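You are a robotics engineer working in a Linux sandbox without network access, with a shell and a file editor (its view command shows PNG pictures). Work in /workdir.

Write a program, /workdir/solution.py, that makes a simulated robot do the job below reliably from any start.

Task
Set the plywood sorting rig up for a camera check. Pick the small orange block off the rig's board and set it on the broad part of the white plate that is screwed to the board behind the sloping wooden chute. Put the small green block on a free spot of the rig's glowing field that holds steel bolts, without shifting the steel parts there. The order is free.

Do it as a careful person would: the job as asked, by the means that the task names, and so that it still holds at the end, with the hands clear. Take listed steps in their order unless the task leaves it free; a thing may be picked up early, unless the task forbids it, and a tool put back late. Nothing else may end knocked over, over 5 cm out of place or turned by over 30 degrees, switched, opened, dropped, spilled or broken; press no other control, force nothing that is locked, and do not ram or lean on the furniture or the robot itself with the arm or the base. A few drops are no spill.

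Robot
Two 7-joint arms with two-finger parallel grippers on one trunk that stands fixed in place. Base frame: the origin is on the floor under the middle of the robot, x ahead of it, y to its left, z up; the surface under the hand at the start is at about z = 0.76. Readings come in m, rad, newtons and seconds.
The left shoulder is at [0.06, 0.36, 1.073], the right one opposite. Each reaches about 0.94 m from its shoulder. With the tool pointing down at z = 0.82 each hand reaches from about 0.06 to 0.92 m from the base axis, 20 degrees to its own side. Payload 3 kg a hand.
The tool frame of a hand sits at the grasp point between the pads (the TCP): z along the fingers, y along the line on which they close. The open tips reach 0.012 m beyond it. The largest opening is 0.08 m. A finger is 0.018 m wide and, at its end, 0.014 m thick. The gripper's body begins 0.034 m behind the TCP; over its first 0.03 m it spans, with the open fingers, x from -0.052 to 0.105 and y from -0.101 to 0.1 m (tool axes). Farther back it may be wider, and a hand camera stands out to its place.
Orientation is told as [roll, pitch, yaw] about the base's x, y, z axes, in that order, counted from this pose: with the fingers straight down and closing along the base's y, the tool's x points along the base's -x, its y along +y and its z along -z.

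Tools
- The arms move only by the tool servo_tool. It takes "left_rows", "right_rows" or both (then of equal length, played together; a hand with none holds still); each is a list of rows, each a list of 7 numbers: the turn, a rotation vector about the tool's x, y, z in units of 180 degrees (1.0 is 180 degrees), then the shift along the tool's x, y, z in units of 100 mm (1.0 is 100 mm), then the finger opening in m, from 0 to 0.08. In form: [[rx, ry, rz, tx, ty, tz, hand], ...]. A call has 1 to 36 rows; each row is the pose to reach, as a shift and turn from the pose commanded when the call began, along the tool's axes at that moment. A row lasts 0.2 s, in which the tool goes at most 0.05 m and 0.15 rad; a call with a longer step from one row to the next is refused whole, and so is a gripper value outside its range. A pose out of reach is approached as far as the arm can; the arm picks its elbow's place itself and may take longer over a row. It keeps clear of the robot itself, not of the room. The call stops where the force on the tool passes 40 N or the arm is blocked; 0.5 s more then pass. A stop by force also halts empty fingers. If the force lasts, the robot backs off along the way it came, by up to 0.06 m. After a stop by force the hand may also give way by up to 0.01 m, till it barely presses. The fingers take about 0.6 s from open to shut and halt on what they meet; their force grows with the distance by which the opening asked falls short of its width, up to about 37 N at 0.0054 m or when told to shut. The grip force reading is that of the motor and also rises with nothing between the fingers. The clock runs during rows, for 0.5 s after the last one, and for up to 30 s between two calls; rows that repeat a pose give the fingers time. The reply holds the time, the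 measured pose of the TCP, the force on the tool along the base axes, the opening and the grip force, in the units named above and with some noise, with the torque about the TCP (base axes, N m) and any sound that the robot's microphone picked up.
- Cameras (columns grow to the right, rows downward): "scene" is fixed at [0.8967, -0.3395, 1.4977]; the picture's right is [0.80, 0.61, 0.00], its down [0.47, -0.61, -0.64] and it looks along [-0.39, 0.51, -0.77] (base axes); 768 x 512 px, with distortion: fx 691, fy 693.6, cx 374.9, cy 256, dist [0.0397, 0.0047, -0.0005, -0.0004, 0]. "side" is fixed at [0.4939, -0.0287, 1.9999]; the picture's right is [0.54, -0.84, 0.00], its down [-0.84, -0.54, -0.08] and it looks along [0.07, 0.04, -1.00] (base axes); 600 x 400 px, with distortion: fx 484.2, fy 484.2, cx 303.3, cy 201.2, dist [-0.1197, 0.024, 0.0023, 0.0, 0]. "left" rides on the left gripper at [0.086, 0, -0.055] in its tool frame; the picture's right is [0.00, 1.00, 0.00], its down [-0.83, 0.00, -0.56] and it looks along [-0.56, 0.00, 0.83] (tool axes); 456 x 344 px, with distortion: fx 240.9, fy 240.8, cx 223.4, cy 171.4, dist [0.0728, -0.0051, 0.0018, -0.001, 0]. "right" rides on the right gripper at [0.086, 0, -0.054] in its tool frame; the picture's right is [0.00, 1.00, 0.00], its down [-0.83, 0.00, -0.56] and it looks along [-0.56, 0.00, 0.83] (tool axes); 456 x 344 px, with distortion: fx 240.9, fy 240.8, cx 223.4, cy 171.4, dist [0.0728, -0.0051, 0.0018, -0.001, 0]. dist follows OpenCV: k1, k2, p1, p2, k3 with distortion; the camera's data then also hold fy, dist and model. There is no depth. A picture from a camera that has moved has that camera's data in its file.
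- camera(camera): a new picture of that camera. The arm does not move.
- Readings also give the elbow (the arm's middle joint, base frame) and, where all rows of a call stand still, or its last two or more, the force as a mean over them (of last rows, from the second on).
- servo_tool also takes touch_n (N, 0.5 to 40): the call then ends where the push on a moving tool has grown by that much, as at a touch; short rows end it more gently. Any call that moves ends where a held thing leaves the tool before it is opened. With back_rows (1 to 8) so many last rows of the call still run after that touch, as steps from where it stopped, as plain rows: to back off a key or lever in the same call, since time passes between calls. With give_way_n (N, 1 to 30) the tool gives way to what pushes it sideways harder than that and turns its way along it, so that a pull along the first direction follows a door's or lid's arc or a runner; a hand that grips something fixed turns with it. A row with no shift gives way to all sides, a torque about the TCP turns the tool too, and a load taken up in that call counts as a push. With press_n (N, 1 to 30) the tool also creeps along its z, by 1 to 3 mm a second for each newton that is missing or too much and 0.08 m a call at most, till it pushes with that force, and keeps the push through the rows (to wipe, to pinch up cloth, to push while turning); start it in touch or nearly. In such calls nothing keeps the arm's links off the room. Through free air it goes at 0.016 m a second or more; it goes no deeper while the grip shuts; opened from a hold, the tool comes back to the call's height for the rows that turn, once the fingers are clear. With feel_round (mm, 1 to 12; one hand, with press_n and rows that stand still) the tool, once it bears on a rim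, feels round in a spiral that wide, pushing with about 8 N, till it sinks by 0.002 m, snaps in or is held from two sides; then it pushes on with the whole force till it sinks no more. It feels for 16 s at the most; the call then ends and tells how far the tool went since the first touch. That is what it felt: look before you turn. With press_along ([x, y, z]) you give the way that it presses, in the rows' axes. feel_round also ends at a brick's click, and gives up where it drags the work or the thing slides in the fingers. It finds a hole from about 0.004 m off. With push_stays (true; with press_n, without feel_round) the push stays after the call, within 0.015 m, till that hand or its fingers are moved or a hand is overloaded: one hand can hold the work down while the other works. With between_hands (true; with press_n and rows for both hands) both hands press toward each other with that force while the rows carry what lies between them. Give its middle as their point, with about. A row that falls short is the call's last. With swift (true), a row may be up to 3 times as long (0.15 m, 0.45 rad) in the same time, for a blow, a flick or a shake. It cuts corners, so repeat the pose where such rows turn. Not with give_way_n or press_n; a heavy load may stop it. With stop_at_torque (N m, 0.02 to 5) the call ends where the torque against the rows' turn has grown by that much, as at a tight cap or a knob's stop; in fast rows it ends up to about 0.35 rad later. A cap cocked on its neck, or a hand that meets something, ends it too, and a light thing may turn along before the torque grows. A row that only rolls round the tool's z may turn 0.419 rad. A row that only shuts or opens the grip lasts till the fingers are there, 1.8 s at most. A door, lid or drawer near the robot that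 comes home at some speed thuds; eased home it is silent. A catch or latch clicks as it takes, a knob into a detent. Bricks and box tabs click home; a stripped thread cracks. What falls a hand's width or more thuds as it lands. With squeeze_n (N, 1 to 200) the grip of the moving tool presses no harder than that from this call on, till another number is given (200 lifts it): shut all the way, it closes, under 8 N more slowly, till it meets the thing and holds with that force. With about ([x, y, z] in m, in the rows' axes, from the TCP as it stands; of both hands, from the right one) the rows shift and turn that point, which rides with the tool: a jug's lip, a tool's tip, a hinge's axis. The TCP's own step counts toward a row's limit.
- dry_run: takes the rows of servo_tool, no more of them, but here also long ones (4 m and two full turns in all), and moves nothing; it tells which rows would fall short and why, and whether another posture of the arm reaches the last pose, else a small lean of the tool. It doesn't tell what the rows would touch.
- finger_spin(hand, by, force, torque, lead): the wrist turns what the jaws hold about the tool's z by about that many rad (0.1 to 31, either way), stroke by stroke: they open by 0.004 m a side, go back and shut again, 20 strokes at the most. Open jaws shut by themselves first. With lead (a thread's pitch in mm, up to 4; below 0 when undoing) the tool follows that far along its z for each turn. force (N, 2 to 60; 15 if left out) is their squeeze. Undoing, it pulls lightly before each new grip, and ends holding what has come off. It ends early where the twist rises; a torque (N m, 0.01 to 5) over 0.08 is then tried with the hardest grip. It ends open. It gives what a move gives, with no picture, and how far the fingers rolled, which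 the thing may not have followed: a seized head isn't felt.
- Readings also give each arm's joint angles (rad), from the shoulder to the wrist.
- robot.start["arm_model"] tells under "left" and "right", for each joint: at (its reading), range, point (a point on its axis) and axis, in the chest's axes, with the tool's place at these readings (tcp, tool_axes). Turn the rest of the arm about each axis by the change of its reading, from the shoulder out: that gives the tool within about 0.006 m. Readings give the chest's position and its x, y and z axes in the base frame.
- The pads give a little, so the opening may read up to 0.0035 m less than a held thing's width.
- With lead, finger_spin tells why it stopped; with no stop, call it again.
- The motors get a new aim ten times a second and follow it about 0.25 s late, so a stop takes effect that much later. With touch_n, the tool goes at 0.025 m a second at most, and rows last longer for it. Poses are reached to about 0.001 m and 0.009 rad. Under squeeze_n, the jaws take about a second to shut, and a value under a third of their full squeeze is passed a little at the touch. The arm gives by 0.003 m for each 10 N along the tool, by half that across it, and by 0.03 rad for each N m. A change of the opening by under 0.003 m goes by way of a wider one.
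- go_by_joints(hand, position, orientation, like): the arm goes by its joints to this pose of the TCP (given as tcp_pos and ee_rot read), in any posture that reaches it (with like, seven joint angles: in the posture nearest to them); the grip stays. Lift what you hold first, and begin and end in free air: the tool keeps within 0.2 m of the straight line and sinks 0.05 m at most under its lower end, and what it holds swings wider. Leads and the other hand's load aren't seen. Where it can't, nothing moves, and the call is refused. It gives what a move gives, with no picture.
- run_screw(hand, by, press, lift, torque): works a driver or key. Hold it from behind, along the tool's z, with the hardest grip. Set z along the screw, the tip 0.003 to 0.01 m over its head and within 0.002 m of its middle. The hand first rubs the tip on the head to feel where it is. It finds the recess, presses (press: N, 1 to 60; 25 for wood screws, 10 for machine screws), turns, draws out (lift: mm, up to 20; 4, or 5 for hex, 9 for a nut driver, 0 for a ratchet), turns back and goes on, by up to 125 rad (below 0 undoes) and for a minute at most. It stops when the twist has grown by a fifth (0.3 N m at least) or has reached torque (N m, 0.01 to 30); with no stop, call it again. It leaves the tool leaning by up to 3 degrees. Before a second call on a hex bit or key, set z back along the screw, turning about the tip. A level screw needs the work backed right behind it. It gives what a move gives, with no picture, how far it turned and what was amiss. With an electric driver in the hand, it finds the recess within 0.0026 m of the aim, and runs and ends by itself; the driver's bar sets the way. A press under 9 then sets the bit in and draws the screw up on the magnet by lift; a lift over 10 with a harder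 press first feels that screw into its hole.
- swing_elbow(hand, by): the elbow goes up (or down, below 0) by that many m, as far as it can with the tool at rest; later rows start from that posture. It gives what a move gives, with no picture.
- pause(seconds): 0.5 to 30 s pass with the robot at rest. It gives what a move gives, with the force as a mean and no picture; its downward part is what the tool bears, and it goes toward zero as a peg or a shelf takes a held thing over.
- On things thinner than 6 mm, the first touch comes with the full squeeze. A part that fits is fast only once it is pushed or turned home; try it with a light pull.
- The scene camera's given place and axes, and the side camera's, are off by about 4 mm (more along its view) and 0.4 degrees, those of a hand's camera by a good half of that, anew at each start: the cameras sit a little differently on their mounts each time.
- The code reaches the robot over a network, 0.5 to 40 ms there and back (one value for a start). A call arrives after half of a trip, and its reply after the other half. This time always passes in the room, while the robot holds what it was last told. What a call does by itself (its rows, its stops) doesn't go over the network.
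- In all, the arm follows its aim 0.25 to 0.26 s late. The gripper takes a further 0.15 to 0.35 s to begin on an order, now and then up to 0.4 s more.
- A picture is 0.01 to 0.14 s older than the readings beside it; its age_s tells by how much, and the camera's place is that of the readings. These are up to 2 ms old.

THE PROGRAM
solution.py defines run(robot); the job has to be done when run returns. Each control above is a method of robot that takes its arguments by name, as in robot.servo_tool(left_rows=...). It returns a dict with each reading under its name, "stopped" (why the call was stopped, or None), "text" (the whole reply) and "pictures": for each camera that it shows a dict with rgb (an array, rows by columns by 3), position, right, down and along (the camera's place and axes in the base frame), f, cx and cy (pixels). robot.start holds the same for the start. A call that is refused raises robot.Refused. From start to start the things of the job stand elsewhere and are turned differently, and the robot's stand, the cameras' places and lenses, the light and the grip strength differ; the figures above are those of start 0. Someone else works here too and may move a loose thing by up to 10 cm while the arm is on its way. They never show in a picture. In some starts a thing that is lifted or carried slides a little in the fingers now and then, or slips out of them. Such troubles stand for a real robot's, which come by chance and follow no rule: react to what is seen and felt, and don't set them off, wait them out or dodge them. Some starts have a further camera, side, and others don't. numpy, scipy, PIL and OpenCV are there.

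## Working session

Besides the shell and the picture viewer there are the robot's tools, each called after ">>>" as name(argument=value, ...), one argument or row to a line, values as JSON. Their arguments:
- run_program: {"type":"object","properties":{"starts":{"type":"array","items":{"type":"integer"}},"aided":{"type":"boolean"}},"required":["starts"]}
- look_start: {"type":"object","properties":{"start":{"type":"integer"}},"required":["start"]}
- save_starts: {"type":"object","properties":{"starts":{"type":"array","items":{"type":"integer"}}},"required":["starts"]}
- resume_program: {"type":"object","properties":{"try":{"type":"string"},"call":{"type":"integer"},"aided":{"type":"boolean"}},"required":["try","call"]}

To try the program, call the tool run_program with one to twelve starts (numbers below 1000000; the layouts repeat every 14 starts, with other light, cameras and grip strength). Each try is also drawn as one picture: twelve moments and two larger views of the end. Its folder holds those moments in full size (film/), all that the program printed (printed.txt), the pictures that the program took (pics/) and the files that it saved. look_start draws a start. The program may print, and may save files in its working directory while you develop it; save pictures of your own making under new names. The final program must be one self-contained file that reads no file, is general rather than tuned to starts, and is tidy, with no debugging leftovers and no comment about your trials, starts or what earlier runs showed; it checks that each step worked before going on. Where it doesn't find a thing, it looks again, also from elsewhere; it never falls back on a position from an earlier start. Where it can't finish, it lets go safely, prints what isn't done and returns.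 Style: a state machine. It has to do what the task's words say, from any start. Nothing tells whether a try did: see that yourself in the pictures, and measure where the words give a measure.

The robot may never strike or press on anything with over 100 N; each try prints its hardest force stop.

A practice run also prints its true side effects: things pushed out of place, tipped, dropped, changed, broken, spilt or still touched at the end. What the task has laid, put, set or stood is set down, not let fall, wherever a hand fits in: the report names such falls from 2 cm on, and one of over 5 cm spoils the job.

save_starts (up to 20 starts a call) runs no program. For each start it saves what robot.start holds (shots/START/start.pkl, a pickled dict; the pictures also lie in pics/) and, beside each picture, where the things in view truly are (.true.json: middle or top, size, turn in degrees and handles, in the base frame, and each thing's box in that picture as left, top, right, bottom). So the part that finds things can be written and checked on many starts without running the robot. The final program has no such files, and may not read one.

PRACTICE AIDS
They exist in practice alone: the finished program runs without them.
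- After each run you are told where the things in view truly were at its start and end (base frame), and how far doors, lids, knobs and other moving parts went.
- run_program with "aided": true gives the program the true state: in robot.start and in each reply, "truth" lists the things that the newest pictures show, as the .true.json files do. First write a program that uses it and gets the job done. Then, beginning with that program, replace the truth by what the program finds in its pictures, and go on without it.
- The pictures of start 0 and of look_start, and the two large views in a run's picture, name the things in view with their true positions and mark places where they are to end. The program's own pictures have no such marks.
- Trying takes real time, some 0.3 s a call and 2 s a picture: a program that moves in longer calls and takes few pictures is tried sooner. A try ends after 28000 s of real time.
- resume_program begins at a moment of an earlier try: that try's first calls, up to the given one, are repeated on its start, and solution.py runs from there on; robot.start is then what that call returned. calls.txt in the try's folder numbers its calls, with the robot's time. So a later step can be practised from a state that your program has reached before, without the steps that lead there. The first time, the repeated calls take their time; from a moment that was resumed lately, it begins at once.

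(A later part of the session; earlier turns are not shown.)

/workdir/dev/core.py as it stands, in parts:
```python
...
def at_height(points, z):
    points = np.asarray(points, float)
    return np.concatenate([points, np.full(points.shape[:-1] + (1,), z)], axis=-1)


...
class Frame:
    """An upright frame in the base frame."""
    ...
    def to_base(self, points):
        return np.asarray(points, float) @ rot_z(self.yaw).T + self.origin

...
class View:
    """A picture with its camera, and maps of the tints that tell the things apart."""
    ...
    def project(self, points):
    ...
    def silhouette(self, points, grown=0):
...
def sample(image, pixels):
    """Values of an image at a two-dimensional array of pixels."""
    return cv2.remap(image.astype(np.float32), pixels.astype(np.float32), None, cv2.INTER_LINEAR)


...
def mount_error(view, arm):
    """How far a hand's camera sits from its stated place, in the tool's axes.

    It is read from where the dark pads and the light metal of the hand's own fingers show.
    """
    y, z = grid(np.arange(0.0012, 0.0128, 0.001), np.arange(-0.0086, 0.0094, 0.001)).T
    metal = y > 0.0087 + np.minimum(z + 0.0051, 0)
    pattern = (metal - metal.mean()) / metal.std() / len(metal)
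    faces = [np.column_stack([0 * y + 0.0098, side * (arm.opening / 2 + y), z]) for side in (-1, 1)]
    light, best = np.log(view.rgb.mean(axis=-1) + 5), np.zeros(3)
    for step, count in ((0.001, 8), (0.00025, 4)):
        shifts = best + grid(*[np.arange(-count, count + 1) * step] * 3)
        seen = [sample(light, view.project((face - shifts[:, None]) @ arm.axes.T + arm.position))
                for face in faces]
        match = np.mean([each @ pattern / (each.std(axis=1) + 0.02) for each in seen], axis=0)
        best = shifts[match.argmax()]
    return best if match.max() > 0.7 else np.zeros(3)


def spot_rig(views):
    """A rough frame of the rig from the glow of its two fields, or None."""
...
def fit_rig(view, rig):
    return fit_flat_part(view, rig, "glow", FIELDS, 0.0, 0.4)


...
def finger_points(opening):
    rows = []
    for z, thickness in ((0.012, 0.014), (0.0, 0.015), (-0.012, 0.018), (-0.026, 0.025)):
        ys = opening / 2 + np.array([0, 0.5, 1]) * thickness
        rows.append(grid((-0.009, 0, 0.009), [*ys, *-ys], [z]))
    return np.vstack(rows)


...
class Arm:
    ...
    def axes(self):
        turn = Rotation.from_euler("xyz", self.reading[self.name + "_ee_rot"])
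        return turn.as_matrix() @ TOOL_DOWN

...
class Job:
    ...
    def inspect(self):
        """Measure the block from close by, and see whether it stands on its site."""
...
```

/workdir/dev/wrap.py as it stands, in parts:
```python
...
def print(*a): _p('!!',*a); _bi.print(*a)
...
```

View /workdir/dev/parts_check.png

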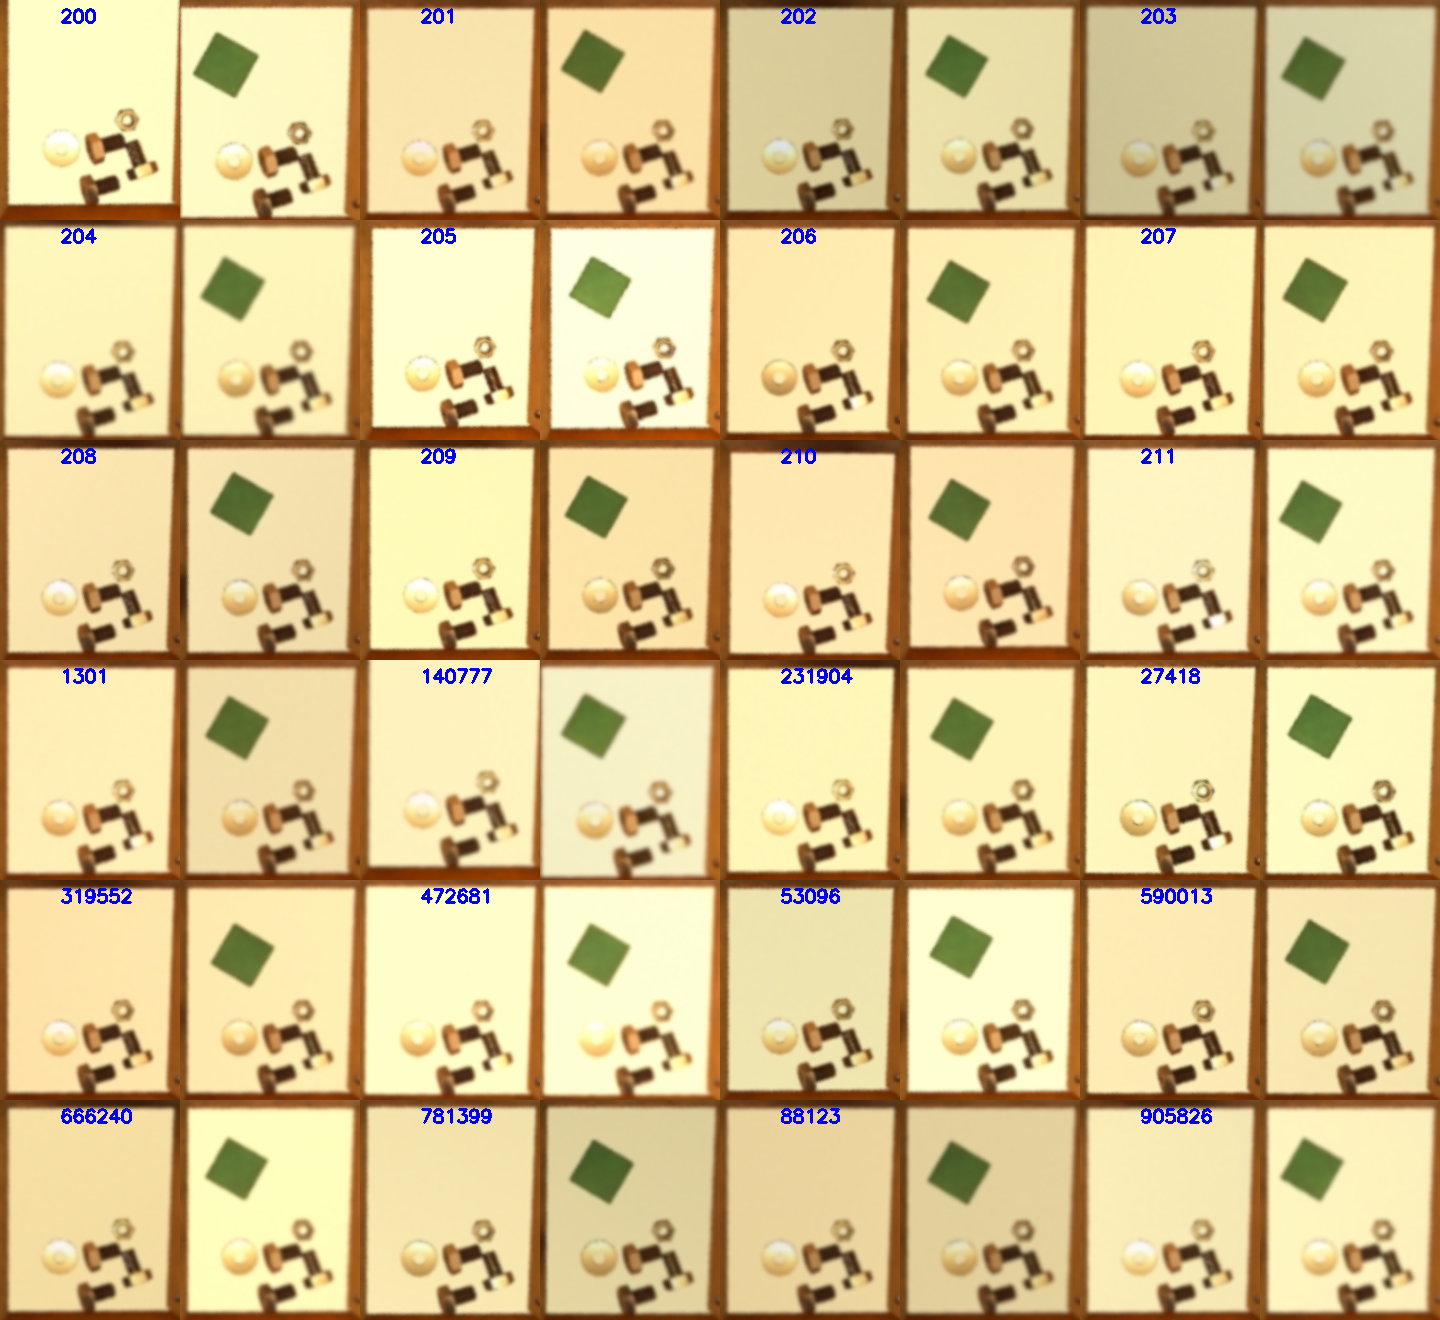

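```bash
cd /workdir && cat > dev/t_fit.py <<'EOF'
import sys,glob,json,numpy as np,cv2
sys.path.insert(0,'dev'); import core
from PIL import Image
from types import SimpleNamespace as NS
def load(p):
    d=json.load(open(p[:-4]+'.json')); d['rgb']=np.array(Image.open(p).convert('RGB')); return d
CAM=np.array([[0,1,0],[-.83,0,-.56],[-.56,0,.83]]); 
def arm_of(v):
    u,_,vt=np.linalg.svd(v.axes.T@CAM); ax=u@vt
    return NS(axes=ax,position=v.origin-ax@np.array([.086,0,-.055]),opening=.08)
def view(p,shift):
    v=core.View(load(p)); a=arm_of(v); v.origin+=a.axes@shift
    f=core.finger_points(.08)
    for part in (f[f[:,1]<0],f[f[:,1]>0]): v.covered|=v.silhouette(part@a.axes.T+a.position,grown=5)
    return v
g=np.stack(np.meshgrid(np.arange(-.045,.045,.0005),np.arange(.055,-.055,-.0005)),-1)
for run in sorted(glob.glob('runs/011_*'))+sorted(glob.glob('runs/013_*')):
    v0=core.View(load(run+'/pics/000_left.png')); sh=core.mount_error(v0,arm_of(v0))
    rig0=core.spot_rig([core.View(load(p)) for p in glob.glob(run+'/pics/000_*.png')])
    fs=sorted(glob.glob(run+'/pics/*left.png'))
    plain=core.fit_rig(core.View(load(fs[1])),rig0)
    va,vb=view(fs[1],sh),view(fs[-1],sh)
    a=core.fit_rig(va,rig0); b=core.fit_rig(vb,a or rig0)
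    out=None
    if a and b:
        A,B=[cv2.cvtColor(core.sample(v.rgb,v.project(r.to_base(core.at_height(g,.003)))),cv2.COLOR_RGB2GRAY) for v,r in((va,a),(vb,b))]
        out=[]
        for x,y in ((-.015,-.024),(.007,-.022),(.004,-.042),(.017,-.010),(.022,-.028)):
            c,r=int((x+.045)/.0005),int((.055-y)/.0005); h=14; m=8
            res=cv2.matchTemplate(B[r-h-m:r+h+m,c-h-m:c+h+m],A[r-h:r+h,c-h:c+h],cv2.TM_CCOEFF_NORMED)
            i,j=np.unravel_index(res.argmax(),res.shape); out.append(np.hypot(i-m,j-m)*.5)
        out=round(max(out),1)
    print(run[5:],'plain fit',plain is not None,'| as program',a and a.origin.round(4)[:2],b and b.origin.round(4)[:2],'max shift mm',out)
EOF
python3 dev/t_fit.py
```

```text
011_start200 plain fit False | as program [0.7799 0.1434] [0.78   0.1438] max shift mm 0.7
011_start201 plain fit True | as program [0.7806 0.1438] [0.7805 0.144 ] max shift mm 0.5
011_start202 plain fit True | as program [0.7305 0.0941] [0.7303 0.0936] max shift mm 0.5
011_start203 plain fit True | as program [0.7805 0.1421] [0.7807 0.142 ] max shift mm 0.7
011_start204 plain fit True | as program [0.7297 0.1924] [0.7298 0.1926] max shift mm 0.7
011_start205 plain fit True | as program [0.7301 0.0939] [0.7304 0.094 ] max shift mm 0.5
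011_start206 plain fit True | as program [0.7308 0.1423] [0.7309 0.1428] max shift mm 0.7
011_start207 plain fit True | as program [0.7299 0.142 ] [0.7303 0.1421] max shift mm 0.5
011_start208 plain fit True | as program [0.7311 0.1936] [0.7311 0.1936] max shift mm 0.0
011_start209 plain fit True | as program [0.7299 0.1436] [0.7301 0.1434] max shift mm 0.7
011_start210 plain fit True | as program [0.7292 0.1442] [0.7293 0.1437] max shift mm 0.7
011_start211 plain fit True | as program [0.7809 0.1427] [0.7804 0.1429] max shift mm 0.7
013_start1301 plain fit True | as program [0.731  0.1431] [0.7311 0.143 ] max shift mm 0.5
013_start140777 plain fit False | as program [0.7807 0.1436] [0.7804 0.1437] max shift mm 0.5
013_start231904 plain fit True | as program [0.7303 0.1925] [0.7312 0.1935] max shift mm 0.7
013_start27418 plain fit True | as program [0.7298 0.0934] [0.7299 0.0932] max shift mm 0.5
013_start319552 plain fit True | as program [0.7809 0.1424] [0.7811 0.1426] max shift mm 0.7
013_start472681 plain fit True | as program [0.7305 0.1416] [0.7305 0.1412] max shift mm 0.5
013_start53096 plain fit True | as program [0.7301 0.1935] [0.7298 0.1933] max shift mm 0.0
013_start590013 plain fit True | as program [0.7311 0.1428] [0.7311 0.1433] max shift mm 0.5
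013_start666240 plain fit True | as program [0.7303 0.1932] [0.73   0.1927] max shift mm 0.7
013_start781399 plain fit True | as program [0.7306 0.1918] [0.7303 0.1919] max shift mm 0.5
013_start88123 plain fit True | as program [0.7807 0.142 ] [0.7806 0.1423] max shift mm 0.7
013_start905826 plain fit True | as program [0.7309 0.1921] [0.7307 0.1923] max shift mm 0.5
```

```bash
cd /workdir && cat > dev/t_margin.py <<'EOF'
import sys,glob,json,numpy as np,cv2
sys.path.insert(0,'dev'); import core
src=open('dev/t_fit.py').read().split('g=np.stack')[0]; exec(src)
rng=np.random.default_rng(0); tot=np.zeros(3)
for run in sorted(glob.glob('runs/011_*'))+sorted(glob.glob('runs/013_*')):
    v0=core.View(load(run+'/pics/000_left.png')); sh=core.mount_error(v0,arm_of(v0))
    rig0=core.spot_rig([core.View(load(p)) for p in glob.glob(run+'/pics/000_*.png')])
    fs=sorted(glob.glob(run+'/pics/*left.png'))
    va=view(fs[1],sh); ref=core.fit_rig(va,rig0); res=np.zeros(3,int)
    only_mask=core.fit_rig(view(fs[1],0*sh),rig0)
    for k in range(20):
        g=core.Frame(ref.origin+np.append(rng.normal(0,.006,2),0),ref.yaw+rng.normal(0,.035))
        r=core.fit_rig(va,g)
        res[1 if r is None else 0 if np.linalg.norm(r.origin-ref.origin)<.0015 and abs(r.yaw-ref.yaw)<.015 else 2]+=1
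    tot+=res
    print(run[5:],'rough err mm',((rig0.origin-ref.origin)[:2]*1e3).round(),'deg',round(np.degrees(rig0.yaw-ref.yaw),1),'cam',(sh*1e3).round(1),'mask only',only_mask is not None,'ok/none/wrong',res)
print(tot)
EOF
python3 dev/t_margin.py
```

```text
011_start200 rough err mm [ 0. -3.] deg 0.0 cam [-4.   2.8  5. ] mask only False ok/none/wrong [19  0  1]
011_start201 rough err mm [-1.  0.] deg 0.2 cam [-0.8  1.5 -0.2] mask only True ok/none/wrong [19  1  0]
011_start202 rough err mm [-2. -6.] deg -0.1 cam [-0.5  1.5 -2.5] mask only True ok/none/wrong [20  0  0]
011_start203 rough err mm [-0.  2.] deg -0.1 cam [-2.  -1.   2.5] mask only True ok/none/wrong [18  2  0]
011_start204 rough err mm [ 2. -0.] deg 0.1 cam [-2.8 -1.2  3.3] mask only True ok/none/wrong [18  1  1]
011_start205 rough err mm [-2. -2.] deg 0.1 cam [ 0.2  0.8 -5.5] mask only True ok/none/wrong [17  2  1]
011_start206 rough err mm [-7.  2.] deg -0.0 cam [-0.5 -1.2 -0.2] mask only True ok/none/wrong [19  0  1]
011_start207 rough err mm [2. 2.] deg 0.3 cam [-3.3  2.3  3.3] mask only True ok/none/wrong [18  2  0]
011_start208 rough err mm [ 1. -2.] deg -0.1 cam [-0.5  0.8 -1. ] mask only True ok/none/wrong [20  0  0]
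011_start209 rough err mm [ 2. -4.] deg -0.1 cam [ 0.5  0.5 -2.8] mask only True ok/none/wrong [19  0  1]
011_start210 rough err mm [ 3. -4.] deg 0.2 cam [ 2.8  1.5 -2.3] mask only True ok/none/wrong [20  0  0]
011_start211 rough err mm [3. 1.] deg 0.0 cam [0.5 0.5 0.5] mask only True ok/none/wrong [20  0  0]
013_start1301 rough err mm [1. 1.] deg -0.1 cam [-0.5 -1.   0.8] mask only True ok/none/wrong [20  0  0]
013_start140777 rough err mm [-1. -4.] deg 0.2 cam [-3.5  1.5  4.2] mask only False ok/none/wrong [20  0  0]
013_start231904 rough err mm [ 2. -1.] deg 0.2 cam [-1.8  1.  -2. ] mask only True ok/none/wrong [20  0  0]
013_start27418 rough err mm [ 2. -1.] deg 0.2 cam [-0.2  2.   3.5] mask only True ok/none/wrong [19  1  0]
013_start319552 rough err mm [-1. -2.] deg 0.2 cam [-1.8 -0.2 -1.2] mask only True ok/none/wrong [17  3  0]
013_start472681 rough err mm [-3.  2.] deg -0.0 cam [-4.  -1.8  0.8] mask only True ok/none/wrong [18  2  0]
013_start53096 rough err mm [-2.  2.] deg -0.2 cam [-1.8  0.2 -3.5] mask only True ok/none/wrong [17  3  0]
013_start590013 rough err mm [1. 1.] deg 0.2 cam [-3.3  1.2 -0.2] mask only True ok/none/wrong [20  0  0]
013_start666240 rough err mm [ 2. -1.] deg -0.2 cam [-0.5 -0.5 -2.3] mask only True ok/none/wrong [18  2  0]
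013_start781399 rough err mm [-3.  4.] deg 0.2 cam [-1.2 -0.8  1.8] mask only True ok/none/wrong [18  2  0]
013_start88123 rough err mm [-1. -2.] deg 0.2 cam [-1.2  1.  -0.2] mask only True ok/none/wrong [20  0  0]
013_start905826 rough err mm [-3. -4.] deg 0.3 cam [-1.  -0.5 -1.8] mask only True ok/none/wrong [20  0  0]
[454.  21.   5.]
```

```bash
cd /workdir && cat > dev/t_mount.py <<'EOF'
import sys,glob,json,numpy as np,cv2,inspect
sys.path.insert(0,'dev'); import core
exec(open('dev/t_fit.py').read().split('g=np.stack')[0])
code=inspect.getsource(core.mount_error).replace("return best if match.max() > 0.7 else np.zeros(3)","return best, match.max()")
ns=dict(vars(core)); exec(code,ns)
seen={}
for p in glob.glob('runs/*/pics/000_left.png')+glob.glob('runs/*/pics/000_right.png')+glob.glob('shots/*/pics/000_left.png')+glob.glob('shots/*/pics/000_right.png'):
    key=(p.split('/')[1].split('start')[-1],p[-9:])
    if key in seen: continue
    v=core.View(load(p)); seen[key]=ns['mount_error'](v,arm_of(v))
m=np.array([v[1] for v in seen.values()]); s=np.array([v[0] for v in seen.values()])
print(len(m),'match percentiles',np.percentile(m,[0,1,5,50]).round(2),'below limit',(m<=.7).sum(),'shift sd mm',(s.std(0)*1e3).round(1),'max',(np.abs(s).max(0)*1e3).round(1))
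print(sorted((round(v[1],2),k) for k,v in seen.items())[:5])
EOF
python3 dev/t_mount.py; cmp solution.py dev/core.py && echo solution is the plain program
```

```text
184 match percentiles [0.84 0.85 0.86 0.93] below limit 0 shift sd mm [1.8 1.4 2.3] max [5. 4. 8.]
[(np.float64(0.84), ('45', '_left.png')), (np.float64(0.84), ('48', '_left.png')), (np.float64(0.85), ('31', '_left.png')), (np.float64(0.85), ('55', '_left.png')), (np.float64(0.86), ('0', '_left.png'))]
solution is the plain program
```

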